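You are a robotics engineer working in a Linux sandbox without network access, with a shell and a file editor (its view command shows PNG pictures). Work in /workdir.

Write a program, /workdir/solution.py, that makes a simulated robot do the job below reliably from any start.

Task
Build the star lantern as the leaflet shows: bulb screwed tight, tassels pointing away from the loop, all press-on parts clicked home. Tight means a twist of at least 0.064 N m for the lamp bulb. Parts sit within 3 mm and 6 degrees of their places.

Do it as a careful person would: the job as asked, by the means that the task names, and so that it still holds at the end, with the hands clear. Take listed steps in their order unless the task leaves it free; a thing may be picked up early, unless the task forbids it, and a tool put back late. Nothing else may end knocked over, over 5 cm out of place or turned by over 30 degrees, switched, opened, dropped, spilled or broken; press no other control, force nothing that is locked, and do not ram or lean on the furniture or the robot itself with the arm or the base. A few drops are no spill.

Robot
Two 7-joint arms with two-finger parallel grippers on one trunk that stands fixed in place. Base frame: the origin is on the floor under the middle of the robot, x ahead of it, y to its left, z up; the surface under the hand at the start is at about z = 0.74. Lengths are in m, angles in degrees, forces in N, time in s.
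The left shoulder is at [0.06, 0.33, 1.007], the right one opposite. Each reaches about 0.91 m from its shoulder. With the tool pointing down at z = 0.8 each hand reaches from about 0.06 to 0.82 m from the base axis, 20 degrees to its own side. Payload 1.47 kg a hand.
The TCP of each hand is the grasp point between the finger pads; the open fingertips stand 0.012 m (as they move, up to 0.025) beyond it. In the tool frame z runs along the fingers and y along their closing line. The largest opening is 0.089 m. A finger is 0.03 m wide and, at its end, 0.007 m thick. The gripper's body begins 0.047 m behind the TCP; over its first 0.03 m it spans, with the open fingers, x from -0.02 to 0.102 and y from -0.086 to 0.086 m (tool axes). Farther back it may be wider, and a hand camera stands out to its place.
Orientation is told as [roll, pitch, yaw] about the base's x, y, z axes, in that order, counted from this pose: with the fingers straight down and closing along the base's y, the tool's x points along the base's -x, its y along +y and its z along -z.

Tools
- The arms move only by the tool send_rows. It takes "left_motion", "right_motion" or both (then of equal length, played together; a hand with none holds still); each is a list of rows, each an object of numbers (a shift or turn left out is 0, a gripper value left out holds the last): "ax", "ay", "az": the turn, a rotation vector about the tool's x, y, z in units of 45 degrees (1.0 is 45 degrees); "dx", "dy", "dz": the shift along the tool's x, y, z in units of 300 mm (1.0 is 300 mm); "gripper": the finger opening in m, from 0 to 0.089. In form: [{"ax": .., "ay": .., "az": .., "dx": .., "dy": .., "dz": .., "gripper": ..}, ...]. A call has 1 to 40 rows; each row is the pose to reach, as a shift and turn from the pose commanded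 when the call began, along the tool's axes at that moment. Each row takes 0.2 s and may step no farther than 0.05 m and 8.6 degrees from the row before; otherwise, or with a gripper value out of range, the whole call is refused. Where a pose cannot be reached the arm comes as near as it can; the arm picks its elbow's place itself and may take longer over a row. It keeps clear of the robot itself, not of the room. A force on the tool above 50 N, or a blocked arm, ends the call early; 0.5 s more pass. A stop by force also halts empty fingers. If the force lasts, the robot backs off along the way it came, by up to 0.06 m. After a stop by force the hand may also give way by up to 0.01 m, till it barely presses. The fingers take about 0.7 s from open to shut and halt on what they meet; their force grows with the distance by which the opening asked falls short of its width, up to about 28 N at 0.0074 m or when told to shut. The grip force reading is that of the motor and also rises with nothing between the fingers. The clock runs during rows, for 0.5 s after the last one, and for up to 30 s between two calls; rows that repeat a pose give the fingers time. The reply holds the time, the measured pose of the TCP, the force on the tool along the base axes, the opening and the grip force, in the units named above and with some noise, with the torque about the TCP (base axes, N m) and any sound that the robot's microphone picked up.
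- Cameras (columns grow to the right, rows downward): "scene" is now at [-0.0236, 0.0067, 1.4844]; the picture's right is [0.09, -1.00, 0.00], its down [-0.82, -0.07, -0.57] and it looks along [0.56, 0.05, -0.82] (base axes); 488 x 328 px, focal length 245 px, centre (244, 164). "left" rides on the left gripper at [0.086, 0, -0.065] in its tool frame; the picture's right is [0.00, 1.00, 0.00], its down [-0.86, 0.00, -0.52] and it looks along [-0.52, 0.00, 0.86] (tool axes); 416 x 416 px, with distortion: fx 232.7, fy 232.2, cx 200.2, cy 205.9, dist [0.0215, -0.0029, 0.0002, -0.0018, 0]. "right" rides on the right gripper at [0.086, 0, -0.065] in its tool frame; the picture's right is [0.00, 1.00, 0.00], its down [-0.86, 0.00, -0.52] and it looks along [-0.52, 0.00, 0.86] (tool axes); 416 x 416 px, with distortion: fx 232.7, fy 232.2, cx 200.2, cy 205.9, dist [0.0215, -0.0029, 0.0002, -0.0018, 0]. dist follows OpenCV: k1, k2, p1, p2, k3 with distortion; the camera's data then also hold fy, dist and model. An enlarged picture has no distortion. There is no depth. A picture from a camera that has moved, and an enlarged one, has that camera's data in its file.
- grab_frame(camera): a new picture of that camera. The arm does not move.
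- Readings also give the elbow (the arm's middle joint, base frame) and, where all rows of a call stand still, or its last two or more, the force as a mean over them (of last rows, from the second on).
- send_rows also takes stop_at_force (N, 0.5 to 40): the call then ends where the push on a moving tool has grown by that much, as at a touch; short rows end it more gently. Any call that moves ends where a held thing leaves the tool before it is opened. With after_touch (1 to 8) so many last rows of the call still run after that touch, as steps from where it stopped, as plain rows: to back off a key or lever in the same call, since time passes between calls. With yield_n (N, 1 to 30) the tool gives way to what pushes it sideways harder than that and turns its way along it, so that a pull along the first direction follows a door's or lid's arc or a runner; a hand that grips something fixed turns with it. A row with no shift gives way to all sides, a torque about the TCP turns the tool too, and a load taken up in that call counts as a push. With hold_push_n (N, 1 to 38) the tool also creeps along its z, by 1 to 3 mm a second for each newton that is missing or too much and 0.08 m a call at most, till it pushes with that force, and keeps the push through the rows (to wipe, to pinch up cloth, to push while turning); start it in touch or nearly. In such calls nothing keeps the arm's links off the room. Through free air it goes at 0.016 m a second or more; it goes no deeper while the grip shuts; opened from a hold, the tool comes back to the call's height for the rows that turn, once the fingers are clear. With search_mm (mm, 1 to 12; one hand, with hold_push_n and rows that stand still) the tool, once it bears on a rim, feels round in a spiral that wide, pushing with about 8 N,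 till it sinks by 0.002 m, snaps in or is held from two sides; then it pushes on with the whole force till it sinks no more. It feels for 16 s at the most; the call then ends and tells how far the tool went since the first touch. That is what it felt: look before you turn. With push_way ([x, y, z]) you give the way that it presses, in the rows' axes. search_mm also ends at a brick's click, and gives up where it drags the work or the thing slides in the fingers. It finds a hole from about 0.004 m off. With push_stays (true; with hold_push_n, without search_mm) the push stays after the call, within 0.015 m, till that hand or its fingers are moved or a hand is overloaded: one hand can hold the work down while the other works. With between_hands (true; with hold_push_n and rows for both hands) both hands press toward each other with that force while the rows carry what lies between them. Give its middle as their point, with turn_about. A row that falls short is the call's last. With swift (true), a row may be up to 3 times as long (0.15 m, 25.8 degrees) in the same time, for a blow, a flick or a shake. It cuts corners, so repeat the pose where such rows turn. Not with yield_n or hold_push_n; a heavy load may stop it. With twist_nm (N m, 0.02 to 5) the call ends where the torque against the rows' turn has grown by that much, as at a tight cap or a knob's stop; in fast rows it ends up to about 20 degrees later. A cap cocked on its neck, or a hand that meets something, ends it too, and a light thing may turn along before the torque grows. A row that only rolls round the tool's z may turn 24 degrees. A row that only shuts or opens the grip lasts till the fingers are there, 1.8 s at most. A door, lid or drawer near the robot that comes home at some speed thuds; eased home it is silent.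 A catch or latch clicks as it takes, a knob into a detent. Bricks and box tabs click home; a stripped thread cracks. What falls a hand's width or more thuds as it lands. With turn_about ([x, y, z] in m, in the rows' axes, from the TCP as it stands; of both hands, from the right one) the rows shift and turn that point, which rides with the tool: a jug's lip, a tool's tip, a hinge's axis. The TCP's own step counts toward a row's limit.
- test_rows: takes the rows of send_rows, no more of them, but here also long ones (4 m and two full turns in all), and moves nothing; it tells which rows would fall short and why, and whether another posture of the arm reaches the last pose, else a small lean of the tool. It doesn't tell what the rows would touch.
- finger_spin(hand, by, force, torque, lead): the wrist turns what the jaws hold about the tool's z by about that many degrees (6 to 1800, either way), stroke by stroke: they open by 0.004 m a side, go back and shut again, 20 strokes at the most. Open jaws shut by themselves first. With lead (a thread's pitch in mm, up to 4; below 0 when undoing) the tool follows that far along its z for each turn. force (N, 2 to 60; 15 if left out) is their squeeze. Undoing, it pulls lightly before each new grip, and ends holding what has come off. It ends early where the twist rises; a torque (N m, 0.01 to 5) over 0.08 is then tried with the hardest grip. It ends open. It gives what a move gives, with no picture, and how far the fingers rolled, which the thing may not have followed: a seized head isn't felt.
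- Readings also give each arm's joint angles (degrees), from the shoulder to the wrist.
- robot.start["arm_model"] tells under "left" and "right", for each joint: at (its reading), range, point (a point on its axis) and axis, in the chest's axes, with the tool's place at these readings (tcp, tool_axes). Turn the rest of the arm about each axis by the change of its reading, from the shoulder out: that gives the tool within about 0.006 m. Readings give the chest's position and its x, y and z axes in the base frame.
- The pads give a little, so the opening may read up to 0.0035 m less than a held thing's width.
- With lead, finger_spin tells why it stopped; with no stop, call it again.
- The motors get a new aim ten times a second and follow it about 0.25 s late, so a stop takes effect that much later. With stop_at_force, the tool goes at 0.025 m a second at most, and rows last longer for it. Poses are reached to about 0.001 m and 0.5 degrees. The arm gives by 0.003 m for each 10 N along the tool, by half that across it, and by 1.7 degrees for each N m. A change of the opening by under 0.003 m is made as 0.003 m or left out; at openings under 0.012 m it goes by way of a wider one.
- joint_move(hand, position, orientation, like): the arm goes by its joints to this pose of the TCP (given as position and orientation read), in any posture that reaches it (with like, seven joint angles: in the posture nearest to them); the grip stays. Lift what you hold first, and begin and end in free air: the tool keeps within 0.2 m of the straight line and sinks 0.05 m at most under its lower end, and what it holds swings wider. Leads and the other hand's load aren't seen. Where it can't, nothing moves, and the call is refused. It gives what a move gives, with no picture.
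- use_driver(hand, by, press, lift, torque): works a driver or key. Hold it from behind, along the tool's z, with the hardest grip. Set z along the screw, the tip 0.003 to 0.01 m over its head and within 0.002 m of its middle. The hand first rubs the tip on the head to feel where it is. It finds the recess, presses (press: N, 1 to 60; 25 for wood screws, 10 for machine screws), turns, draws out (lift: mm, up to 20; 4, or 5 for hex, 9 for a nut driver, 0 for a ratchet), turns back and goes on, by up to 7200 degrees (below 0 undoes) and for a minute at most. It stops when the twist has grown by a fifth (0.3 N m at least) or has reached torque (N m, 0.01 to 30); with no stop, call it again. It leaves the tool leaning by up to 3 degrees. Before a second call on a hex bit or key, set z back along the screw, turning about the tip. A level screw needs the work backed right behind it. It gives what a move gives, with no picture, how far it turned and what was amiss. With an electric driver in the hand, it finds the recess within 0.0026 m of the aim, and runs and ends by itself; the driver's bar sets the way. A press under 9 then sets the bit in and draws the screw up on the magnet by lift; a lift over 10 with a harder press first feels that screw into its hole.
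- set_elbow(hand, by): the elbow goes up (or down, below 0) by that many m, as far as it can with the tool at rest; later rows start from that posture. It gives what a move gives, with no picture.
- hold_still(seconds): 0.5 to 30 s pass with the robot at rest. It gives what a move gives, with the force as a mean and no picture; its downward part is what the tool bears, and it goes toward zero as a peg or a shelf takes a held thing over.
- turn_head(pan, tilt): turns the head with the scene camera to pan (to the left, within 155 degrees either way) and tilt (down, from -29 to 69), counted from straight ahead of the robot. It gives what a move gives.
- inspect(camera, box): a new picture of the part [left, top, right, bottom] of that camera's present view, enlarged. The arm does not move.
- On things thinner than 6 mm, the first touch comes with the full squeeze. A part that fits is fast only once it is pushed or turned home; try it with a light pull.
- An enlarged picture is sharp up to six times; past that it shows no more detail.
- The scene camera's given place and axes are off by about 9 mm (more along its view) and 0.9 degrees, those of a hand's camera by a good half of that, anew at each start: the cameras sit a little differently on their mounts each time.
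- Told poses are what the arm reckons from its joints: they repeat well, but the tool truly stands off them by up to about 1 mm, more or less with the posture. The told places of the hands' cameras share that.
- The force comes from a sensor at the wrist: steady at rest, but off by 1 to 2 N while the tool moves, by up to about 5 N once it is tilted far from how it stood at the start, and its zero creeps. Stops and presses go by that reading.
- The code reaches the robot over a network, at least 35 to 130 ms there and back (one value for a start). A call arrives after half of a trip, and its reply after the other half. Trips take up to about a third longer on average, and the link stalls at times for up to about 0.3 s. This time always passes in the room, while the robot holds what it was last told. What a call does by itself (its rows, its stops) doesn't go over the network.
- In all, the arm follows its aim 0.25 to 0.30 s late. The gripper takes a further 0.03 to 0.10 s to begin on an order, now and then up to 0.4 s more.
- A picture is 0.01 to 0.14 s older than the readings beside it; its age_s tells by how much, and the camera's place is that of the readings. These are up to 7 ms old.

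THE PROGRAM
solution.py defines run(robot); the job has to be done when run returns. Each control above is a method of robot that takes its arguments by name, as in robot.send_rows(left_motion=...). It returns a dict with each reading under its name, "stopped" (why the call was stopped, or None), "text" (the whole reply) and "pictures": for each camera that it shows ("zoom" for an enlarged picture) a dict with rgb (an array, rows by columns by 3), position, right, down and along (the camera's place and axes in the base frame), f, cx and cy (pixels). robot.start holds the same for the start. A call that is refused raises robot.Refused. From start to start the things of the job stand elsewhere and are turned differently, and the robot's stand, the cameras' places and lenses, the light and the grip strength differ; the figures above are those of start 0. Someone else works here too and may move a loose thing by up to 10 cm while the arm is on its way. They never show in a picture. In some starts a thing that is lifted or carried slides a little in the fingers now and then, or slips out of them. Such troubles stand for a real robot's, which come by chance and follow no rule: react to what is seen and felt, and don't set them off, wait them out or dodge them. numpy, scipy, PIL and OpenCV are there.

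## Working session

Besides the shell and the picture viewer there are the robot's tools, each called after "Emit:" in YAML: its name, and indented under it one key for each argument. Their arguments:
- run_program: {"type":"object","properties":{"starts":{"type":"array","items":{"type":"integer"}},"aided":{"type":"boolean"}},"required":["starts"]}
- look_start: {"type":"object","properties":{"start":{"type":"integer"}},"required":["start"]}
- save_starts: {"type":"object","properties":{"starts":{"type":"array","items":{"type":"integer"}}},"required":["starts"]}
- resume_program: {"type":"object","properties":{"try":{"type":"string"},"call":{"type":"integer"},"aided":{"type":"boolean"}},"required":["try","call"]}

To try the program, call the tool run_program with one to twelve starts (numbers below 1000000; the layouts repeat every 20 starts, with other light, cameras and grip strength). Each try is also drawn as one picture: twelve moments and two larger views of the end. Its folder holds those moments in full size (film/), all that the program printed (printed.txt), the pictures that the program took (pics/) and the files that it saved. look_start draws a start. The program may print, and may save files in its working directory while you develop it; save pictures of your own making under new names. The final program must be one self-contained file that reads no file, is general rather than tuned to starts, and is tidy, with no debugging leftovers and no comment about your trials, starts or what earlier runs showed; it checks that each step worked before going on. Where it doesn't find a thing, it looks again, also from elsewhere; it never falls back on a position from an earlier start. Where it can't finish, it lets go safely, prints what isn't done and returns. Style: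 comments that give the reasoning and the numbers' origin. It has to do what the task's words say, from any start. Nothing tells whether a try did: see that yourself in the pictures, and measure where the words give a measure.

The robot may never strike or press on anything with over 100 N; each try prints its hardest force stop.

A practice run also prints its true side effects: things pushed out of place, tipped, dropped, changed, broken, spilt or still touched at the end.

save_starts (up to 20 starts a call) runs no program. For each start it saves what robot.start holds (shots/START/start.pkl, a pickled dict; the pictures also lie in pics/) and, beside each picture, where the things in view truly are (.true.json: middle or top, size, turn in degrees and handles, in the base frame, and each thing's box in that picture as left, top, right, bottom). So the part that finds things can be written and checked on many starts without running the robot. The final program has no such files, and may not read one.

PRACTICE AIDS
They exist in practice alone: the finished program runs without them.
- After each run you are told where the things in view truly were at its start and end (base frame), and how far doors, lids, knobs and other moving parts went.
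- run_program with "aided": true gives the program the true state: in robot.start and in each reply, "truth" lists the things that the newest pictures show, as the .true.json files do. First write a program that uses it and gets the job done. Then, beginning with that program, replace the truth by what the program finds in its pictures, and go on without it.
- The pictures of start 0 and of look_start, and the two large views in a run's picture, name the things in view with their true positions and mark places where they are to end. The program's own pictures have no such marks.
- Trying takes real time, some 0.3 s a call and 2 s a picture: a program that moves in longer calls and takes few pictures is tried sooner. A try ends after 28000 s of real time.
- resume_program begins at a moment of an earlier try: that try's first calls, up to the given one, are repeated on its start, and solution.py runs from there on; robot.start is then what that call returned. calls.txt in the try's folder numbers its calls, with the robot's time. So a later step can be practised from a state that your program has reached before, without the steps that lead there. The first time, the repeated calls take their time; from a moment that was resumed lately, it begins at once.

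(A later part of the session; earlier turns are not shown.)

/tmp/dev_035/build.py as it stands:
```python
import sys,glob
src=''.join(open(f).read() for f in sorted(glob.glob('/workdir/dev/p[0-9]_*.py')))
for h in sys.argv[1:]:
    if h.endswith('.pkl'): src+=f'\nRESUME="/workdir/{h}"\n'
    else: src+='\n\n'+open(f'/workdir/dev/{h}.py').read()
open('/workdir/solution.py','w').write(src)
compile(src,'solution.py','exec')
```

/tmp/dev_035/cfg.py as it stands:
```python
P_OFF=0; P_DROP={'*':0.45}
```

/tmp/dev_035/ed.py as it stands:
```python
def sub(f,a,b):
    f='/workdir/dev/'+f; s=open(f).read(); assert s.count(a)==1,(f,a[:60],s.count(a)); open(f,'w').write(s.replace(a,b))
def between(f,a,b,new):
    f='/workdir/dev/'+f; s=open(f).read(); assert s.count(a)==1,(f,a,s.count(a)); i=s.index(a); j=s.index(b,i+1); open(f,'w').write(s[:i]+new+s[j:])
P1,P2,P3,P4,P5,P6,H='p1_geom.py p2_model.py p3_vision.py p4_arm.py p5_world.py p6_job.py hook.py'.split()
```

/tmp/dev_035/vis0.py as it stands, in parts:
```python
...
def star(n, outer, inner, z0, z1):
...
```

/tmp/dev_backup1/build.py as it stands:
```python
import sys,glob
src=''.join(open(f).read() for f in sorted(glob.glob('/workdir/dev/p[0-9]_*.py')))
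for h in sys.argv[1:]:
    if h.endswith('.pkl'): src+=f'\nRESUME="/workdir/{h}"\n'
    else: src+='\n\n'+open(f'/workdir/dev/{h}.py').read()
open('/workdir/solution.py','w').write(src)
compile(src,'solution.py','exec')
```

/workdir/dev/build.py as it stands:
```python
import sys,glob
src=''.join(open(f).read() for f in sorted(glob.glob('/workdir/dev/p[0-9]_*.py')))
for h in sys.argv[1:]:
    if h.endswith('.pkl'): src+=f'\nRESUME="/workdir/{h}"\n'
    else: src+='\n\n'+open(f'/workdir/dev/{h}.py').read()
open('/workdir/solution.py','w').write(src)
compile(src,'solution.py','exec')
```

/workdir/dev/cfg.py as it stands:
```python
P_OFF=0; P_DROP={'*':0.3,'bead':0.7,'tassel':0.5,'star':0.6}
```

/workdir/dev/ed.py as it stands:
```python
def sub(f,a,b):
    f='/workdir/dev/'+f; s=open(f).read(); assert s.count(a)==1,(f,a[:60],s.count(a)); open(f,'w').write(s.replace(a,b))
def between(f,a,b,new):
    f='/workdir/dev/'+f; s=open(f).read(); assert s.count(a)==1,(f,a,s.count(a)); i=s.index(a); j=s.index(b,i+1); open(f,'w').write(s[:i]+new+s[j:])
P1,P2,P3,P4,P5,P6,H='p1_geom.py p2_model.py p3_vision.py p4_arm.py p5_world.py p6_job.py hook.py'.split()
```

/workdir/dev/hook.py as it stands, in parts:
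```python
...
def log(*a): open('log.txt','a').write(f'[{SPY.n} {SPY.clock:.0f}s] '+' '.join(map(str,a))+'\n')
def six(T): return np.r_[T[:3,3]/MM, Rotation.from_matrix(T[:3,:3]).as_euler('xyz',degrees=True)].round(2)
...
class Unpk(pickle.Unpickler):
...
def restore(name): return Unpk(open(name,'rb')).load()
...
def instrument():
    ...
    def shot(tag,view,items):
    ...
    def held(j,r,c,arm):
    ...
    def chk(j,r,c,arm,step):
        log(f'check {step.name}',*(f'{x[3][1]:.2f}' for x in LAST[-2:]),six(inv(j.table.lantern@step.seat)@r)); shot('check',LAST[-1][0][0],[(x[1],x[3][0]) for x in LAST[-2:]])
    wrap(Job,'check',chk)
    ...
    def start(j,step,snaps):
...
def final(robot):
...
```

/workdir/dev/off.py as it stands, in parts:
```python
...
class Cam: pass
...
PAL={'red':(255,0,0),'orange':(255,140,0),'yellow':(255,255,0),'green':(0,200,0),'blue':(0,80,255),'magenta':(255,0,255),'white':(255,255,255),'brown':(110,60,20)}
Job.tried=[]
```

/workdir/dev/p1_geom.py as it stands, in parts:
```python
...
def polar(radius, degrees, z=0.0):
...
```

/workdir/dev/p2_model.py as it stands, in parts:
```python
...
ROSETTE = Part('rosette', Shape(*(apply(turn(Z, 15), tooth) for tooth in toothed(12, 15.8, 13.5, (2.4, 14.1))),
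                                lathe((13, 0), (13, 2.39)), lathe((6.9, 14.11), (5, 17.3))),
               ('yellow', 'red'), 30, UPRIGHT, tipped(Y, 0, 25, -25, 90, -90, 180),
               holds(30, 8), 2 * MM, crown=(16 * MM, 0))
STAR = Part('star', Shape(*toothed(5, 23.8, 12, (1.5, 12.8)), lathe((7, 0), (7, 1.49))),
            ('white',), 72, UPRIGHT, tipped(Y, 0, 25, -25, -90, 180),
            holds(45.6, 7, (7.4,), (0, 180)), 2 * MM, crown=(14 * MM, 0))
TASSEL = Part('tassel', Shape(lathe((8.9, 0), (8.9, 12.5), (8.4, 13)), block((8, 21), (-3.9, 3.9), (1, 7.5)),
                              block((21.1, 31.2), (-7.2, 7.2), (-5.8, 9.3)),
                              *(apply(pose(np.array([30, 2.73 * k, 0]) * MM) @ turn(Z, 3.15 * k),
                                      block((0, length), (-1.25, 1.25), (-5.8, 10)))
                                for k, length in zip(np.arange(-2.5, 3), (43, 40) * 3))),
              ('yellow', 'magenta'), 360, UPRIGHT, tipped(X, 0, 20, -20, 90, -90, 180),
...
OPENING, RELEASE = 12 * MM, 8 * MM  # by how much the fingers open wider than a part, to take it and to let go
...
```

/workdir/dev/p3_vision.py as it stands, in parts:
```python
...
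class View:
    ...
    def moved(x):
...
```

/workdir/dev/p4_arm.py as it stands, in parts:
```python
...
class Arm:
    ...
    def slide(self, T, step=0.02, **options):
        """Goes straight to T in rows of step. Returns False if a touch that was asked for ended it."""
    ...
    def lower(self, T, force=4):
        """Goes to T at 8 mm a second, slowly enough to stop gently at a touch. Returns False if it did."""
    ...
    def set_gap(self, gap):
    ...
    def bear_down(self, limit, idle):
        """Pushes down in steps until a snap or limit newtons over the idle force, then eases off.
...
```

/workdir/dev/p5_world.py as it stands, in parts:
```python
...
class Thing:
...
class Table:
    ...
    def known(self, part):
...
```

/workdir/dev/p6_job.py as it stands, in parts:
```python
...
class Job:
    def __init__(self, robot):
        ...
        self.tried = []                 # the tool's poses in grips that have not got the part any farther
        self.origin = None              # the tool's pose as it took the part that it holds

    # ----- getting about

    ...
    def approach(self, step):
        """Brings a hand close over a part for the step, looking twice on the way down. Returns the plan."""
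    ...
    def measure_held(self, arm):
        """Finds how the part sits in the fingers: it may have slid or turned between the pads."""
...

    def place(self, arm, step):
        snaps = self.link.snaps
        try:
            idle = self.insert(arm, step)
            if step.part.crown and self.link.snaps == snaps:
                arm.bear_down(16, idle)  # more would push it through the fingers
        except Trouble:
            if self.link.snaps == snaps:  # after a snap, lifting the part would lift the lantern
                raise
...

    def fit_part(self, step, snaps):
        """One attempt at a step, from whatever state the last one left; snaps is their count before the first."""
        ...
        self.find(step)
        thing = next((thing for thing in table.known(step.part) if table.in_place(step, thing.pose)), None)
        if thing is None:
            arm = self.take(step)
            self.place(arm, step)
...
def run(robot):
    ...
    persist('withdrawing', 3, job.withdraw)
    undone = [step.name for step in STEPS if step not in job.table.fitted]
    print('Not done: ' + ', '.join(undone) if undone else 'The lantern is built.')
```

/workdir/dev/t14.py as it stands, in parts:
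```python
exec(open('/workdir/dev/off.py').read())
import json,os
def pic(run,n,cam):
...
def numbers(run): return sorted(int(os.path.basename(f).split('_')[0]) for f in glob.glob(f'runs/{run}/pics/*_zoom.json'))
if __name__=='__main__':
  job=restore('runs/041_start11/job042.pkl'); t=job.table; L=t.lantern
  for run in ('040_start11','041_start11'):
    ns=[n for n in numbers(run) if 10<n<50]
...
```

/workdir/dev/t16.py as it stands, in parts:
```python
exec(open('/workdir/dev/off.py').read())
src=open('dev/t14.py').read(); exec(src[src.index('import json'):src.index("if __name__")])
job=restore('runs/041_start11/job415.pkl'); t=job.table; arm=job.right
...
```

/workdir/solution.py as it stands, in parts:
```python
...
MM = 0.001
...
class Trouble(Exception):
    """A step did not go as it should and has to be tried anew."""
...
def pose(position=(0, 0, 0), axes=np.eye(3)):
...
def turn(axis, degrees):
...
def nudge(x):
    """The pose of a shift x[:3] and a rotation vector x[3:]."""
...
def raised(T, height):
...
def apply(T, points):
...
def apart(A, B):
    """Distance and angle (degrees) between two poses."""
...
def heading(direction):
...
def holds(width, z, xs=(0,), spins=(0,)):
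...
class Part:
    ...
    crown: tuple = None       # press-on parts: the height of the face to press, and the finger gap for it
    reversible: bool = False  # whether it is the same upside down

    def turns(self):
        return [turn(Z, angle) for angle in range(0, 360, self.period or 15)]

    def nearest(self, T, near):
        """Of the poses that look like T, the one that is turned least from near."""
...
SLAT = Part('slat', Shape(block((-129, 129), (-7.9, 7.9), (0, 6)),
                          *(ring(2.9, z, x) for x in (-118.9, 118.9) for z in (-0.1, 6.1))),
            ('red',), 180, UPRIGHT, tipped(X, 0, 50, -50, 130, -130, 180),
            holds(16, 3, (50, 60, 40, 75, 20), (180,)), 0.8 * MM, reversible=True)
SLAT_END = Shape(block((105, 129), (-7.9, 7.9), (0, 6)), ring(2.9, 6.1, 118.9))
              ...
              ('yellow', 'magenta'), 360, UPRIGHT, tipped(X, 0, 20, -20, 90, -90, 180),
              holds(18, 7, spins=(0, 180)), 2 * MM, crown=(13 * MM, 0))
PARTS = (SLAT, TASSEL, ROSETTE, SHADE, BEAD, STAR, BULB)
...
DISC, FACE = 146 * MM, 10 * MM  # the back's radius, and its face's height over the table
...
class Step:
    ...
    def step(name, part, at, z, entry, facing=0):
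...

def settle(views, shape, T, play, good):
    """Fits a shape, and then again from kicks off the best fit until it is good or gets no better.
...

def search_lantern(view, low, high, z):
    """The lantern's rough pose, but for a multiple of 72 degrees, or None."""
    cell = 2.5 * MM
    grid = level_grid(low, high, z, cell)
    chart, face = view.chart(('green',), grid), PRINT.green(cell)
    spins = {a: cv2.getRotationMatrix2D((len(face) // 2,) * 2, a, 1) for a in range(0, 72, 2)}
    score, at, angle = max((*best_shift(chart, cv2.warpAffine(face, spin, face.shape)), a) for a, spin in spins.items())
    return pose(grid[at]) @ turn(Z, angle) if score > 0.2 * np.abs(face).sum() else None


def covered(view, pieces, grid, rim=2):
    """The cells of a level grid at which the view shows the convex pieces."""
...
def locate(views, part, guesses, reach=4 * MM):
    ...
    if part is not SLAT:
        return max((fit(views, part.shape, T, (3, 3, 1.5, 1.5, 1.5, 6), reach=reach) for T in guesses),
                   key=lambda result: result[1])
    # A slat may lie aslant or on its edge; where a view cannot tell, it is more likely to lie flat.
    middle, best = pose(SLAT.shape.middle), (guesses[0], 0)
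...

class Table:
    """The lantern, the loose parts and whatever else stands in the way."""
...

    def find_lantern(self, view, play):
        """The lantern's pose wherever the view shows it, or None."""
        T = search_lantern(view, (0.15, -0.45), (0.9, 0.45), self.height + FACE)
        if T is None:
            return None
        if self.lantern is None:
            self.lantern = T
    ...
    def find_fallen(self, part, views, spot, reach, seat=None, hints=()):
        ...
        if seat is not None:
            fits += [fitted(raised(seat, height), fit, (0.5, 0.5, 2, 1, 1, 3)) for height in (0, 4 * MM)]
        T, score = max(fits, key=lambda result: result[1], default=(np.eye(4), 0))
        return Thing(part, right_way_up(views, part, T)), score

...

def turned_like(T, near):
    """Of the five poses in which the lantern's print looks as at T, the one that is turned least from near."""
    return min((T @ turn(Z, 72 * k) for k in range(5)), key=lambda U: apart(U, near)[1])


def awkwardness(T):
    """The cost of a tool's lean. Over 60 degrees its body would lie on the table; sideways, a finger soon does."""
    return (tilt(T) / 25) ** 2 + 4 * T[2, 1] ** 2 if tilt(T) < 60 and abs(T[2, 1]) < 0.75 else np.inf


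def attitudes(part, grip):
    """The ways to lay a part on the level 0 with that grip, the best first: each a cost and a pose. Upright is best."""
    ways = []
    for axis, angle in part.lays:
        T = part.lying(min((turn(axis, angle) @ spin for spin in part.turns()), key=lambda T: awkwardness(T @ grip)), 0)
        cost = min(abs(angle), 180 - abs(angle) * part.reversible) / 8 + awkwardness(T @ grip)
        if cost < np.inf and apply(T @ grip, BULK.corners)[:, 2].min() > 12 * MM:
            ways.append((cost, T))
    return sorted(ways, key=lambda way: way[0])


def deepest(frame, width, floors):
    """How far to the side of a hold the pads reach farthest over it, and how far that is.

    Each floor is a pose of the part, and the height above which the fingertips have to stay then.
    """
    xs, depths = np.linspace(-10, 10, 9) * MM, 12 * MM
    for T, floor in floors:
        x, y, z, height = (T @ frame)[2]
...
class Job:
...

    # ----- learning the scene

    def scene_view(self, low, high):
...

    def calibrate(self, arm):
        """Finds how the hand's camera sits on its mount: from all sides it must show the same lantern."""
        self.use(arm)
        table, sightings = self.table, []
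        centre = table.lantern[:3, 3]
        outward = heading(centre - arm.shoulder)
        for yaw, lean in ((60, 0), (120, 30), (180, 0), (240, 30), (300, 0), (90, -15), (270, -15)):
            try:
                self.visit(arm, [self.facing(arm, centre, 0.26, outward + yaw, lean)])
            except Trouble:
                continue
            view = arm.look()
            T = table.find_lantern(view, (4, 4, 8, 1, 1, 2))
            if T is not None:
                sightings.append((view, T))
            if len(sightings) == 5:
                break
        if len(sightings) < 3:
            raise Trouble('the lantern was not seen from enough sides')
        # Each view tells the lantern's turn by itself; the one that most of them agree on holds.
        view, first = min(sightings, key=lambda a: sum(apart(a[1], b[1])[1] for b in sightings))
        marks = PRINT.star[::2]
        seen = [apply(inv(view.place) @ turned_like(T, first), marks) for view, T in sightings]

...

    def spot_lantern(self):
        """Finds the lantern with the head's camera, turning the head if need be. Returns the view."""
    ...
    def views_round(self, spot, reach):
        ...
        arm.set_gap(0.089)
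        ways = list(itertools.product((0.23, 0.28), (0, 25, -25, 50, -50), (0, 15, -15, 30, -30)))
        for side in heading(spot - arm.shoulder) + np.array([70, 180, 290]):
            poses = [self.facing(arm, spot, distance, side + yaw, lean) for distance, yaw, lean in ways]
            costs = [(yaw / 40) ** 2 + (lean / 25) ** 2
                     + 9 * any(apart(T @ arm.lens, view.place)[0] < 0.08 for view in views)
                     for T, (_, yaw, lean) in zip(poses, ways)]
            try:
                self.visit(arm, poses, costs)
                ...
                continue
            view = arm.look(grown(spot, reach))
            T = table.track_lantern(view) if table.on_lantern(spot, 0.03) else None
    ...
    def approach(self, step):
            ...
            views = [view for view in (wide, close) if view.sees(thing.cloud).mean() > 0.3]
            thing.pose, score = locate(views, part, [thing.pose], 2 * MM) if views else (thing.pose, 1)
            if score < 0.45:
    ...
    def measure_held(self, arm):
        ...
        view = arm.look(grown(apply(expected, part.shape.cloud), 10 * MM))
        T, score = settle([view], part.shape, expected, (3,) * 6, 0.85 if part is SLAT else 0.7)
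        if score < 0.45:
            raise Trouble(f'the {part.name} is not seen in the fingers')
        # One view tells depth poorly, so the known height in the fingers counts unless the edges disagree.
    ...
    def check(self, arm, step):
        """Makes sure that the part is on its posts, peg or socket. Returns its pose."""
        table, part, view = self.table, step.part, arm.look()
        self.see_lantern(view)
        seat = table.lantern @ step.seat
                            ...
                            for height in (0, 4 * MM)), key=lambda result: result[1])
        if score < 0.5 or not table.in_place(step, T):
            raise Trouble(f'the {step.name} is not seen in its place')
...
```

View /workdir/pics/m.png

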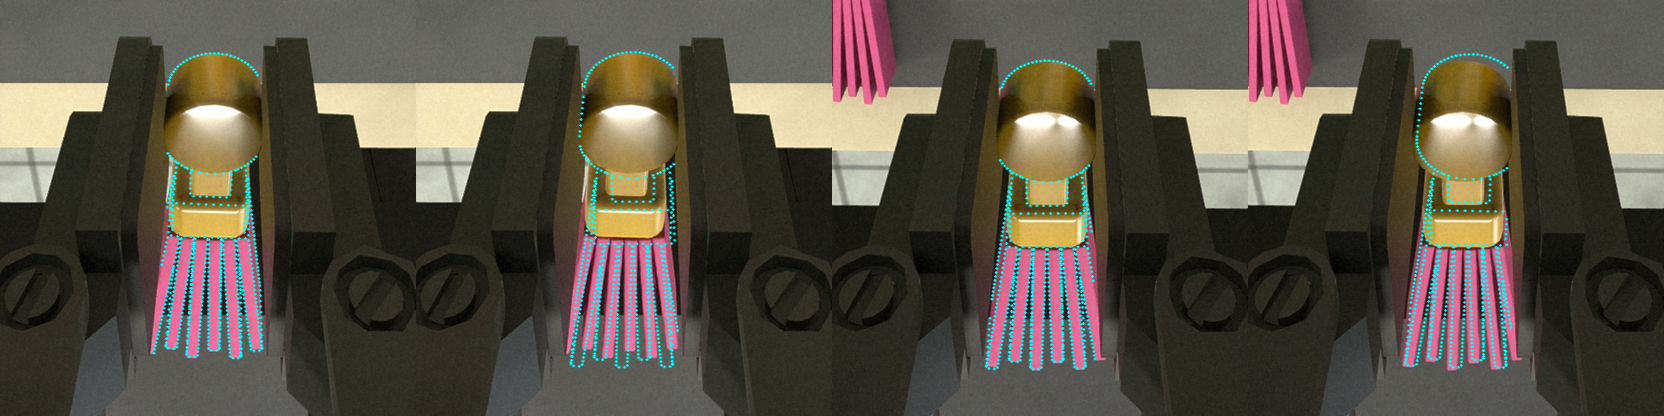

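```bash
cd /workdir && python - <<'EOF'
exec(open('/workdir/dev/ed.py').read())
# ruts
sub(P2,"""    reversible: bool = False  # whether it is the same upside down
""","""    reversible: bool = False  # whether it is the same upside down
    mistakes: tuple = (0,)    # turns about its z by which a fit may be off and still match most edges
""")
sub(P2,"""holds(18, 7, spins=(0, 180)), 2 * MM, crown=(13 * MM, 0))""","""holds(18, 7, spins=(0, 180)), 2 * MM, crown=(13 * MM, 0),
              mistakes=tuple(3.15 * k for k in range(-4, 5)))  # one strand for another""")
sub(P2,"""    def nearest(self, T, near):""",'''    def variants(self, T, heights=(0,)):
        """The poses from which a fit near T has to start so as not to miss the true one."""
        return [raised(T, height) @ turn(Z, angle) for height in heights for angle in self.mistakes]

    def nearest(self, T, near):''')
sub(P3,"""def settle(views""",'''def likeliest(fits):
    """The best of (pose, score) pairs."""
    return max(fits, key=lambda result: result[1], default=(np.eye(4), 0))


def settle(views''')
sub(P5,"""        return max((fit(views, part.shape, T, (3, 3, 1.5, 1.5, 1.5, 6), reach=reach) for T in guesses),
                   key=lambda result: result[1])
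""","""        return likeliest(fit(views, part.shape, T, (3, 3, 1.5, 1.5, 1.5, 6), reach=reach) for T in guesses)
""")
sub(P5,"""            fits += [fitted(raised(seat, height), fit, (0.5, 0.5, 2, 1, 1, 3)) for height in (0, 4 * MM)]
        T, score = max(fits, key=lambda result: result[1], default=(np.eye(4), 0))
""","""            fits += [fitted(T, fit, (0.5, 0.5, 2, 1, 1, 3)) for T in part.variants(seat, (0, 4 * MM))]
        T, score = likeliest(fits)
""")
sub(P6,"locate(views, part, [thing.pose], 2 * MM) if views","locate(views, part, part.variants(thing.pose), 2 * MM) if views")
sub(P6,"""        T, score = settle([view], part.shape, expected, (3,) * 6, 0.85 if part is SLAT else 0.7)
""","""        T, score = settle([view], part.shape, expected, (3,) * 6, 0.85 if part is SLAT else 0.7)
        T, score = likeliest([(T, score)] + [settle([view], part.shape, U, (3,) * 6, 0) for U in part.variants(T)])
""")
# calibration
between(P3,"def search_lantern(","def covered(",'''def search_lantern(view, low, high, z):
    """The lantern's rough pose on the level z, but for a multiple of 72 degrees, and how well it matches."""
    cell = 2.5 * MM
    grid = level_grid(low, high, z, cell)
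    chart, face = view.chart(('green',), grid), PRINT.green(cell)
    spins = {a: cv2.getRotationMatrix2D((len(face) // 2,) * 2, a, 1) for a in range(0, 72, 2)}
    score, at, angle = max((*best_shift(chart, cv2.warpAffine(face, spin, face.shape)), a) for a, spin in spins.items())
    return pose(grid[at]) @ turn(Z, angle), score / np.abs(face).sum()


''')
sub(P5,'''    def find_lantern(self, view, play):
        """The lantern's pose wherever the view shows it, or None."""
        T = search_lantern(view, (0.15, -0.45), (0.9, 0.45), self.height + FACE)
        if T is None:
            return None
''','''    def find_lantern(self, view, play, levels=(0,)):
        """The lantern's pose wherever the view shows it, or None. It may seem to lie higher by any of the levels."""
        T, score = likeliest(search_lantern(view, (0.15, -0.45), (0.9, 0.45), self.height + FACE + z) for z in levels)
        if score < 0.2:
            return None
''')
between(P6,"    def calibrate(self, arm):","    def spot_lantern(self):",'''    def calibrate(self, arm):
        """Finds how the hand's camera sits on its mount: from all sides it must show the same lantern."""
        self.use(arm)
        table, sightings = self.table, []
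        centre = table.lantern[:3, 3]
        outward = heading(centre - arm.shoulder)
        levels = np.arange(-21, 22, 7) * MM  # along its view the camera may be off by a good 15 mm
        for yaw, lean in ((60, 0), (120, 30), (180, 0), (240, 30), (300, 0), (90, -15), (270, -15)):
            with contextlib.suppress(Trouble):
                if len(sightings) < 5:
                    self.visit(arm, [self.facing(arm, centre, 0.26, outward + yaw, lean)])
                    view = arm.look()
                    if (T := table.find_lantern(view, (4, 4, 6, 1, 1, 2), levels)) is not None:
                        sightings.append((view, T))
        views = [view for view, _ in sightings]
        for _ in range(2):  # with the mount roughly right, the fits start closer and know what the hand hides
            arm.camera.mount, table.lantern = reconcile(sightings, table.height + FACE)
            sightings = [(view, T) for view in views if (T := table.track_lantern(view, play=(2, 2, 2, 1, 1, 1))) is not None]
        if sum(apart(T, table.lantern)[0] < 2 * MM for _, T in sightings) < 3:
            raise Trouble(f'the views of the {arm.name} hand do not agree')
        table.balance(sightings[0][0])

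''')
between(P6,"def turned_like(","def awkwardness(","")
sub(P5,"class Table:",'''def turned_like(T, near):
    """Of the five poses in which the lantern's print looks as at T, the one that is turned least from near."""
    return min((T @ turn(Z, 72 * k) for k in range(5)), key=lambda U: apart(U, near)[1])


def reconcile(sightings, height):
    """The camera's mount and the lantern's pose that suit all (view, pose) sightings, with its face at that height."""
    def lantern(x):
        return pose(x[6:9]) @ turn(Z, x[9])

    def misses(x):
        rows = [apply(view.told @ nudge(x[:6]), points) - apply(lantern(x), marks)
                for (view, _), points in zip(sightings, seen)]
        return np.r_[np.ravel(rows), [x[8] - height] * 4] / MM

    if len(sightings) < 3:
        raise Trouble('the lantern was not seen from enough sides')
    # Each view tells the lantern's turn by itself; the one that most of them agree on holds.
    _, first = min(sightings, key=lambda a: sum(apart(a[1], b[1])[1] for b in sightings))
    marks = PRINT.star[::2]
    seen = [apply(inv(view.place) @ turned_like(T, first), marks) for view, T in sightings]
    x = np.r_[np.zeros(6), first[:3, 3], heading(first[:, 0])]
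    for loss in ('soft_l1', 'cauchy'):  # the second pass disregards a view that went wrong
        x = least_squares(misses, x, loss=loss, x_scale='jac').x
    return nudge(x[:6]), lantern(x)


class Table:''')
# side view
between(P6,"        ways = list(itertools.product((0.23, 0.28)","            view = arm.look(grown(spot, reach))",'''        for side in heading(spot - arm.shoulder) + np.array([70, 180, 290]):
            try:
                self.face(arm, spot, [side], (0, 15, -15, 30, -30), views)
            except Trouble:
                continue
''')
sub(P6,"    # ----- learning the scene\n",'''    def face(self, arm, spot, sides, leans, views=()):
        """Takes the hand to where its camera looks at a spot in about one of the directions, unlike the views."""
        ways = list(itertools.product(sides, (0.23, 0.28), (0, 25, -25, 50, -50), leans))
        poses = [self.facing(arm, spot, distance, side + yaw, lean) for side, distance, yaw, lean in ways]
        costs = [(yaw / 40) ** 2 + (lean / 25) ** 2 + 9 * any(apart(T @ arm.lens, view.place)[0] < 0.08 for view in views)
                 for T, (_, _, yaw, lean) in zip(poses, ways)]
        self.visit(arm, poses, costs)

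    # ----- learning the scene
''')
between(P6,"        table, part, view = self.table, step.part, arm.look()\n","        if score < 0.5 or not table.in_place(step, T):",'''        table, part, seat = self.table, step.part, self.table.lantern @ step.seat
        if part is SLAT:  # along its length it looks much the same with an end on top of a post
            self.face(arm, seat[:3, 3], heading(seat[:, 0]) + np.array([90, 270]), (0, -15, 10))
        view = arm.look()
        self.see_lantern(view)
        seat = table.lantern @ step.seat
        view.blockers += table.assembly()
        if part is SLAT:
            ends = [likeliest(fit([view], SLAT_END, T, (0.5, 0.5, 1, 0.2, 0.2, 0.2), reach=1.5 * MM)
                              for T in part.variants(seat @ spin, np.arange(0, 0.04, 3 * MM))) for spin in part.turns()]
            T = raised(seat, max((end - seat)[2, 3] for end, _ in ends))
            score = min(score for _, score in ends) + 0.1  # one side of that shape is no edge of the slat
        else:
            T, score = likeliest(fit([view], part.shape, T, (0.4, 0.4, 2, 1, 1, 3))
                                 for T in part.variants(seat, (0, 4 * MM)))
''')
sub(H,"""log(f'check {step.name}',*(f'{x[3][1]:.2f}' for x in LAST[-2:]),six(inv(j.table.lantern@step.seat)@r)); shot('check',LAST[-1][0][0],[(x[1],x[3][0]) for x in LAST[-2:]])""",
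"""h=len(LAST)//2; two=[max(g,key=lambda x:x[3][1]) for g in (LAST[:h],LAST[h:])]
        log(f'check {step.name}',*(f'{x[3][1]:.2f}' for x in two),six(inv(j.table.lantern@step.seat)@r),*([f'rival {max(x[3][1] for x in LAST[2:h]+LAST[h+2:]):.2f}'] if step.part is SLAT else [])); shot('check',LAST[-1][0][0],[(x[1],x[3][0]) for x in two])""")
EOF
python dev/build.py; awk 'length>120{print FILENAME":"FNR": "$0}' solution.py
cat > dev/t14b.py <<'EOF'
exec(open('/workdir/dev/off.py').read())
src=open('dev/t14.py').read(); exec(src[src.index('import json'):src.index("if __name__")])
job=restore('runs/041_start11/job042.pkl'); t=job.table
for run,ns in (('040_start11',(14,16,19,21,24)),('041_start11',(14,16,19,21,24)),('040_start11',(34,36,39,41,44))):
    c=Cam(); c.mount=np.eye(4); c.white=np.full(3,200.); views=[pic(run,n,c) for n in ns]
    for v in views: tool=v.told@inv(job.left.lens); v.blockers=[(fingers(89),tool),(BODY,tool)]
    t0=time.time(); S=[(v,T) for v in views if (T:=t.find_lantern(v,(4,4,6,1,1,2),np.arange(-21,22,7)*MM)) is not None]
    print(len(S),[six(T)[2] for _,T in S],time.time()-t0)
    for _ in range(2):
        c.mount,t.lantern=reconcile(S,.75); S=[(v,T) for v in views if (T:=t.track_lantern(v,play=(2,2,2,1,1,1))) is not None]
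        print(six(c.mount),six(t.lantern),[round(apart(T,t.lantern)[0]/MM,1) for _,T in S])
EOF
python dev/t14b.py 2>&1 | sed 's/np.float64//g'
```

```text
solution.py:1442:         costs = [(yaw / 40) ** 2 + (lean / 25) ** 2 + 9 * any(apart(T @ arm.lens, view.place)[0] < 0.08 for view in views)
solution.py:1469:             sightings = [(view, T) for view in views if (T := table.track_lantern(view, play=(2, 2, 2, 1, 1, 1))) is not None]
5 [(735.92), (736.38), (735.93), (736.44), (736.42)] 4.348513841629028
[ -1.86   5.78 -13.46   0.26  -0.25  -0.36] [517.69  49.75 749.97   0.     0.    -0.01] [(0.1), (0.1), (0.4), (0.3), (0.3)]
[ -1.8    5.81 -13.44   0.27  -0.26  -0.36] [517.68  49.76 749.96   0.     0.     0.  ] [(0.1), (0.1), (0.4), (0.3), (0.3)]
5 [(735.25), (736.19), (736.31), (736.08), (736.47)] 4.409420728683472
[ -2.12   5.78 -13.56   0.22  -0.19  -0.5 ] [517.49  49.69 749.98   0.     0.     0.13] [(0.7), (0.3), (0.3), (0.5), (0.6)]
[ -2.06   5.86 -13.56   0.24  -0.2   -0.48] [517.49  49.7  749.99   0.     0.     0.11] [(0.7), (0.3), (0.3), (0.5), (0.6)]
5 [(744.74), (746.06), (745.07), (745.67), (744.54)] 4.3888819217681885
[ 2.9   2.91 -3.82 -0.   -0.28 -0.28] [518.55  48.5  749.71   0.     0.     0.  ] [(0.2), (0.4), (0.6), (0.4), (0.4)]
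[ 2.92  2.94 -3.81  0.   -0.29 -0.28] [518.55  48.51 749.72   0.     0.     0.  ] [(0.2), (0.4), (0.6), (0.4), (0.4)]
```

```bash
cd /workdir && python - <<'EOF'
exec(open('/workdir/dev/ed.py').read())
sub(P6,"+ (lean / 25) ** 2 + 9 * any(apart","+ (lean / 25) ** 2\n                 + 9 * any(apart")
sub(P6,"for view in views if (T := table.track_lantern(view, play","for view in views\n                         if (T := table.track_lantern(view, play")
EOF
cat > dev/x1.py <<'EOF'
def x1():
    ofp=Job.fit_part
    def fp(j,step,n):
        ofp(j,step,n)
        if step.part in (STAR,TASSEL):
            final(SPY._r)
            th=Thing(step.part,j.table.lantern@step.seat); j.table.fitted.remove(step); j.table.loose.append(th)
            plan=j.approach(step); arm=plan.arm; T=th.pose@plan.grip
            arm.slide(raised(T,.02)); arm.lower(T); arm.set_gap(0)
            P=pose((j.table.lantern@step.seat)[:3,3])
            for k in range(5):
                arm.slide(P@turn(Z,2)@inv(P)@arm.aim)
                log('FINAL twist',SPY.last[arm.name+'_torque'],arm.force,arm.gap)
            arm.set_gap(arm.gap+RELEASE); arm.slide(raised(arm.aim,.08)); j.table.loose.remove(th); j.table.fitted.append(step)
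            j.see_lantern(arm.look()); final(SPY._r)
            if step.part is TASSEL: raise SystemError('done')
    Job.fit_part=fp
EXTRA.append(x1)
EOF
python dev/build.py hook x1 runs/041_start11/job415.pkl
```

```text
(no output)
```

Emit:
resume_program:
  try: "041_start11"
  call: 415
  aided: true

```text
start 11: the program ran to its end; ended at 946 s after 126 calls; force stops 1, the hardest at 50 N; side effects: none; picture: runs/042_start11/film.png
truly, at the start (base frame, m): lantern back middle [0.529, 0.05, 0.766], turned -90.0 degrees; star slat middle [0.479, 0.277, 0.757], turned 0.0 degrees; star slat middle [0.483, 0.321, 0.757], turned 0.0 degrees; star slat middle [0.487, 0.365, 0.757], turned 0.0 degrees; star slat middle [0.451, 0.399, 0.757], turned 1.0 degrees; star slat middle [0.437, 0.493, 0.743], turned 11.0 degrees; spacer bead middle [0.678, -0.294, 0.749], turned -106.0 degrees; rosette middle [0.532, -0.287, 0.748], turned -172.0 degrees; rosette middle [0.672, -0.158, 0.748], turned -84.0 degrees; rosette middle [0.316, -0.306, 0.748], turned 139.0 degrees; rosette middle [0.334, 0.13, 0.75], turned 65.0 degrees; rosette middle [0.436, -0.369, 0.748], turned 177.0 degrees; lamp bulb middle [0.441, -0.316, 0.752], turned 12.0 degrees; lamp shade middle [0.64, -0.242, 0.764], turned -178.0 degrees; centre star middle [0.495, -0.206, 0.747], turned -169.0 degrees; tassel middle [0.368, -0.221, 0.749], turned 84.0 degrees
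truly, at the end (base frame, m): lantern back middle [0.528, 0.052, 0.766], turned -90.0 degrees; star slat middle [0.528, 0.088, 0.753], turned -18.0 degrees; star slat middle [0.486, 0.029, 0.759], turned -54.0 degrees; star slat middle [0.555, 0.051, 0.765], turned -91.0 degrees; star slat middle [0.486, 0.075, 0.771], turned -127.0 degrees; star slat middle [0.529, 0.016, 0.777], turned 18.0 degrees; spacer bead middle [0.642, 0.051, 0.765], turned -133.0 degrees; rosette middle [0.555, -0.067, 0.777], turned -150.0 degrees; rosette middle [0.416, 0.126, 0.77], turned -31.0 degrees; rosette middle [0.642, 0.051, 0.789], turned -61.0 degrees; rosette middle [0.415, -0.021, 0.789], turned -120.0 degrees; lamp shade middle [0.517, 0.052, 0.782], turned -80.0 degrees; centre star middle [0.518, 0.05, 0.812], turned -152.0 degrees; tassel middle [0.354, 0.084, 0.753], turned -91.0 degrees; tassel middle [0.363, -0.388, 0.749], turned -15.0 degrees
tassel 1: the tassel slipped out of the fingers
EXC
```

```bash
cd /workdir && python dev/build.py; grep -v "lantern 0\|plan \|lower\|bear" runs/042_start11/log.txt | sed 's/FINAL bulb.*rosette 5[^s]*/F /' | cut -c1-170 | head -40
```

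```text
[415 0s] ===== star real 0
[427 774s] held 0.90/0.87 n=2 change [ 0.22 -0.31  0.38 -0.04 -1.31 -4.77] gap 0.0455
[433 781s]     heard: snap
[437 784s] check star 0.96 0.96 [-0.02 -0.09  2.14  0.1  -0.22  0.01]
[437 784s] F star:[0,-2,2]y0 tassel 1:[15,-302,-5]y174 tassel 2:[15,-242,-5]y174
[449 802s] FINAL twist [-0.04, -0.04, -0.09] [ 0.4 -1.7  0.3] 0.0455
[450 803s] FINAL twist [-0.08, -0.02, -0.1] [-0.4 -0.2  0.2] 0.0455
[451 804s] FINAL twist [-0.06, -0.08, -0.1] [-0.8  0.3  0.2] 0.0455
[452 805s] FINAL twist [-0.07, -0.04, -0.1] [-0.6  0.6  0.3] 0.0455
[453 805s] FINAL twist [-0.04, -0.02, -0.09] [-0.4  0.7  0.5] 0.0455
[456 808s] F star:[1,-2,2]y10 tassel 1:[15,-302,-5]y174 tassel 2:[15,-242,-5]y174
[456 808s] ===== tassel 1 real 72
[468 828s] TROUBLE the tassel slipped out of the fingers read 0.37 0.43 0.31
[468 828s] ===== tassel 1 real 94
[476 838s] hunt tassel [ 371. -223.  811.] 3 views -> [ 328. -220.  745.   -3.    1.   -4.]  best 0.77 cpu 10.3
[482 860s] hunt tassel [ 364. -222.  748.] 3 views -> [ 328. -219.  746.    0.    0.   -7.]  best 0.72 cpu 10.7
[494 891s] held 0.83/0.83 n=10 change [-0.09 -0.26 -0.58 -0.24 -1.43 -0.11] gap 0.0176
[507 905s] check tassel 1 0.87 0.87 [-0.33  0.27 -0.17 -0.14  0.29 -0.58]
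[515 917s]     heard: snap
[517 920s] F star:[1,-2,2]y10 tassel 1:[1,1,-1]y-1 tassel 2:[1,61,-1]y-1
[529 940s] FINAL twist [-0.12, -0.04, -0.17] [0.1 0.9 0.4] 0.018
[530 940s] FINAL twist [-0.1, -0.03, -0.15] [0.1 1.  0.4] 0.018
[531 941s] FINAL twist [-0.09, -0.15, -0.13] [-0.5  0.8  0.3] 0.018
[532 942s] FINAL twist [-0.07, -0.09, -0.13] [-0.6  0.7  0.5] 0.0176
[533 943s] FINAL twist [-0.06, -0.06, -0.16] [-0.5  0.5  0.5] 0.0176
[536 946s] F star:[1,-2,2]y10 tassel 1:[1,2,-1]y-1 tassel 2:[1,62,-1]y-1
[536 946s] Traceback (most recent call last):
  File "solution.py", line 2073, in run
    _run(SPY)
    ~~~~^^^^^
  File "solution.py", line 1938, in run
    if not persist(step.name, 15, job.fit_part, step, job.link.snaps):
           ~~~~~~~^^^^^^^^^^^^^^^^^^^^^^^^^^^^^^^^^^^^^^^^^^^^^^^^^^^
  File "solution.py", line 1926, in persist
    action(*arguments)
    ~~~~~~^^^^^^^^^^^^
  File "solution.py", line 2072, in <lambda>
    ofp=Job.fit_part; Job.fit_part=lambda j,step,n:None if step in j.table.fitted else ofp(j,step,n)
                                                                                       ~~~^^^^^^^^^^
  File "solution.py", line 2094, in fp
```

```bash
cd /workdir && python - <<'EOF'
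exec(open('/workdir/dev/ed.py').read())
sub(P6,"""    def place(self, arm, step):
""",'''    def straighten(self, arm, step):
        """Turns the held part on its peg if it has slid in the fingers. Once it is home it no longer turns."""
        with contextlib.suppress(Trouble):  # unseen here, it is still checked once it has been let go
            self.measure_held(arm)
        T = arm.pose @ arm.held[1]
        error = heading(step.part.nearest(inv(self.table.lantern @ step.seat) @ T, np.eye(4))[:, 0])
        if abs(error) > 2.5:
            arm.slide(pose(T[:3, 3]) @ turn(Z, -error) @ pose(-T[:3, 3]) @ arm.aim)

    def place(self, arm, step):
''')
sub(P6,"""                arm.bear_down(16, idle)  # more""","""                self.straighten(arm, step)
                arm.bear_down(16, idle)  # more""")
sub(P6,"""        thing = next((thing for thing in table.known(step.part) if table.in_place(step, thing.pose)), None)
        if thing is None:
""","""        thing = self.seated(step, self.link.snaps > snaps)
        if thing is None:
""")
sub(P6,"""    def fit_part(self, step, snaps):""",'''    def seated(self, step, snapped):
        """The step's part if it is on its posts, peg or socket already, else None."""
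        for thing in self.table.known(step.part):
            if self.table.in_place(step, thing.pose):
                return thing
            if snapped and apart(thing.pose, self.table.lantern @ step.seat)[0] < 6 * MM:
                self.askew.append(step)  # it has to stay so: a pull would lift the whole lantern
                return thing
        return None

    def fit_part(self, step, snaps):''')
sub(P6,"""        self.origin = None              # the tool's pose as it took the part that it holds
""","""        self.origin = None              # the tool's pose as it took the part that it holds
        self.askew = []                 # the steps whose parts have snapped on, but not truly
""")
sub(P6,"if step not in job.table.fitted]\n    print","if step not in job.table.fitted or step in job.askew]\n    print")
sub(P6,"""            if step.part.crown and self.link.snaps == snaps:
                self.straighten(arm, step)
""","""            if step.part.crown and self.link.snaps == snaps:
                if step.part.period:
                    self.straighten(arm, step)
""")
sub(H,"Job.tried=[]","Job.tried=[]") if False else None
EOF
sed -i 's/^Job.tried=\[\]/Job.tried=[]; Job.askew=[]/' dev/off.py
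sed -i 's/the steps whose parts have snapped on, but not truly/the steps whose parts have snapped on askew/' dev/p6_job.py
cat >> dev/inj.py <<'EOF'
def inject2():
    rng=np.random.default_rng(SPY.start['pictures']['scene']['rgb'].sum()%1000); done=set()
    ota=Job.take_aim
    def take_aim(j,arm,step):
        T=ota(j,arm,step)
        if step not in done and step.part in (STAR,TASSEL,ROSETTE) and rng.random()<P_YAW:
            done.add(step); a=rng.choice([-1,1])*rng.uniform(5,11); log('INJECT yaw',round(a)); P=pose((j.table.lantern@step.seat)[:3,3]); T=P@turn(Z,a)@inv(P)@T
        if step not in done and step.part is SLAT and rng.random()<P_END:
            done.add(step); e=rng.choice([-1,1]); log('INJECT end',e); P=pose(apply(j.table.lantern@step.seat,e*.119*X)); T=P@turn(Z,1.0)@inv(P)@T
        return T
    Job.take_aim=take_aim
    otk=Job.take; moved=set()
    def take(j,step):
        arm=otk(j,step)
        if step not in moved and rng.random()<P_LANT:
            moved.add(step); d=polar(rng.uniform(.02,.07),rng.uniform(0,360)); a=rng.uniform(-20,20); log('INJECT lantern',(d/MM).round(),round(a)); j.table.lantern=pose(d)@j.table.lantern@turn(Z,a)
        return arm
    Job.take=take
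EXTRA.append(inject2)
EOF
echo "P_OFF=0; P_DROP={'*':0}; P_YAW=0.5; P_END=0.4; P_LANT=0" > dev/cfg.py; python dev/build.py hook inj cfg
```

```text
(no output)
```

Emit:
run_program:
  starts: [11,33]
  aided: true

```text
start 11: the program ran to its end; ended at 1470 s after 675 calls; force stops 0; side effects: none; picture: runs/043_start11/film.png
truly, at the start (base frame, m): lantern back middle [0.529, 0.05, 0.766], turned -90.0 degrees; star slat middle [0.479, 0.277, 0.757], turned 0.0 degrees; star slat middle [0.483, 0.321, 0.757], turned 0.0 degrees; star slat middle [0.487, 0.365, 0.757], turned 0.0 degrees; star slat middle [0.451, 0.399, 0.757], turned 1.0 degrees; star slat middle [0.437, 0.493, 0.743], turned 11.0 degrees; spacer bead middle [0.678, -0.294, 0.749], turned -106.0 degrees; rosette middle [0.532, -0.287, 0.748], turned -172.0 degrees; rosette middle [0.672, -0.158, 0.748], turned -84.0 degrees; rosette middle [0.316, -0.306, 0.748], turned 139.0 degrees; rosette middle [0.334, 0.13, 0.75], turned 65.0 degrees; rosette middle [0.436, -0.369, 0.748], turned 177.0 degrees; lamp bulb middle [0.441, -0.316, 0.752], turned 12.0 degrees; lamp shade middle [0.64, -0.242, 0.764], turned -178.0 degrees; centre star middle [0.495, -0.206, 0.747], turned -169.0 degrees; tassel middle [0.368, -0.221, 0.749], turned 84.0 degrees
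truly, at the end (base frame, m): lantern back middle [0.529, 0.051, 0.766], turned -91.0 degrees; star slat middle [0.53, 0.087, 0.753], turned -19.0 degrees; star slat middle [0.486, 0.028, 0.759], turned -55.0 degrees; star slat middle [0.556, 0.05, 0.765], turned -91.0 degrees; star slat middle [0.487, 0.074, 0.771], turned -127.0 degrees; star slat middle [0.529, 0.014, 0.777], turned 17.0 degrees; spacer bead middle [0.643, 0.049, 0.765], turned -93.0 degrees; rosette middle [0.555, -0.069, 0.777], turned -150.0 degrees; rosette middle [0.418, 0.126, 0.77], turned -30.0 degrees; rosette middle [0.558, 0.169, 0.783], turned 28.0 degrees; rosette middle [0.643, 0.049, 0.789], turned -31.0 degrees; rosette middle [0.416, -0.021, 0.789], turned -121.0 degrees; lamp shade middle [0.518, 0.051, 0.782], turned -91.0 degrees; centre star middle [0.52, 0.051, 0.812], turned -91.0 degrees; tassel middle [0.355, 0.023, 0.753], turned -91.0 degrees; tassel middle [0.355, 0.083, 0.753], turned -91.0 degrees
slat 2: the fingers missed the slat
slat 4: the slat 4 is not seen in its place
tassel 1: the tassel slipped out of the fingers
tassel 2: the tassel has to be laid down anew first
tassel 2: the tassel has to be laid down anew first
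tassel 2: the tassel has to be laid down anew first
tassel 2: the tassel has to be laid down anew first
The lantern is built.

start 33: the program ran to its end; ended at 1865 s after 802 calls; force stops 0; side effects: none; picture: runs/043_start33/film.png
truly, at the start (base frame, m): lantern back middle [0.529, 0.05, 0.766], turned -90.0 degrees; star slat middle [0.482, 0.243, 0.743], turned 1.0 degrees; star slat middle [0.491, 0.287, 0.757], turned 2.0 degrees; star slat middle [0.479, 0.351, 0.757], turned 0.0 degrees; star slat middle [0.484, 0.408, 0.757], turned -4.0 degrees; star slat middle [0.518, 0.471, 0.757], turned -4.0 degrees; spacer bead middle [0.357, -0.314, 0.749], turned -35.0 degrees; rosette middle [0.497, -0.171, 0.748], turned 98.0 degrees; rosette middle [0.385, -0.182, 0.748], turned 179.0 degrees; rosette middle [0.406, -0.257, 0.748], turned -103.0 degrees; rosette middle [0.565, -0.226, 0.748], turned -115.0 degrees; rosette middle [0.325, -0.049, 0.75], turned -178.0 degrees; lamp bulb middle [0.394, -0.129, 0.752], turned -2.0 degrees; lamp shade middle [0.556, -0.307, 0.764], turned 40.0 degrees; centre star middle [0.29, -0.156, 0.747], turned -38.0 degrees; tassel middle [0.647, -0.216, 0.749], turned 156.0 degrees
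truly, at the end (base frame, m): lantern back middle [0.529, 0.049, 0.766], turned -100.0 degrees; star slat middle [0.541, 0.086, 0.753], turned -19.0 degrees; star slat middle [0.492, 0.029, 0.756], turned -57.0 degrees; star slat middle [0.568, 0.049, 0.759], turned -87.0 degrees; star slat middle [0.493, 0.073, 0.765], turned -128.0 degrees; star slat middle [0.528, 0.013, 0.77], turned 16.0 degrees; spacer bead middle [0.657, 0.045, 0.766], turned -126.0 degrees; rosette middle [0.497, -0.171, 0.748], turned 98.0 degrees; rosette middle [0.385, -0.182, 0.748], turned 179.0 degrees; rosette middle [0.406, -0.257, 0.748], turned -103.0 degrees; rosette middle [0.565, -0.226, 0.748], turned -115.0 degrees; rosette middle [0.642, 0.047, 0.788], turned -90.0 degrees; lamp bulb middle [0.519, 0.051, 0.774], turned 88.0 degrees; lamp shade middle [0.519, 0.051, 0.782], turned -91.0 degrees; centre star middle [0.29, -0.156, 0.747], turned -38.0 degrees; tassel middle [0.647, -0.216, 0.749], turned 156.0 degrees
slat 1: the slat 1 is not seen in its place
slat 3: the slat 3 is not seen in its place
slat 4: the slat 4 is not seen in its place
slat 4: the slat 4 is not seen in its place
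slat 4: the slat 4 is not seen in its place
slat 4: the slat 4 is not seen in its place
slat 4: the slat 4 is not seen in its place
slat 4: the slat 4 is not seen in its place
slat 4: the slat 4 is not seen in its place
slat 4: the slat 4 is not seen in its place
slat 4: the slat slipped out of the fingers
slat 4: the slat 4 is not seen in its place
slat 4: the slat 4 is not seen in its place
slat 4: the slat 4 is not seen in its place
rosette 1: the rosette 1 did not snap home
rosette 1: the rosette 1 did not snap home
rosette 1: the rosette 1 did not snap home
rosette 1: the rosette 1 did not snap home
EXC
```

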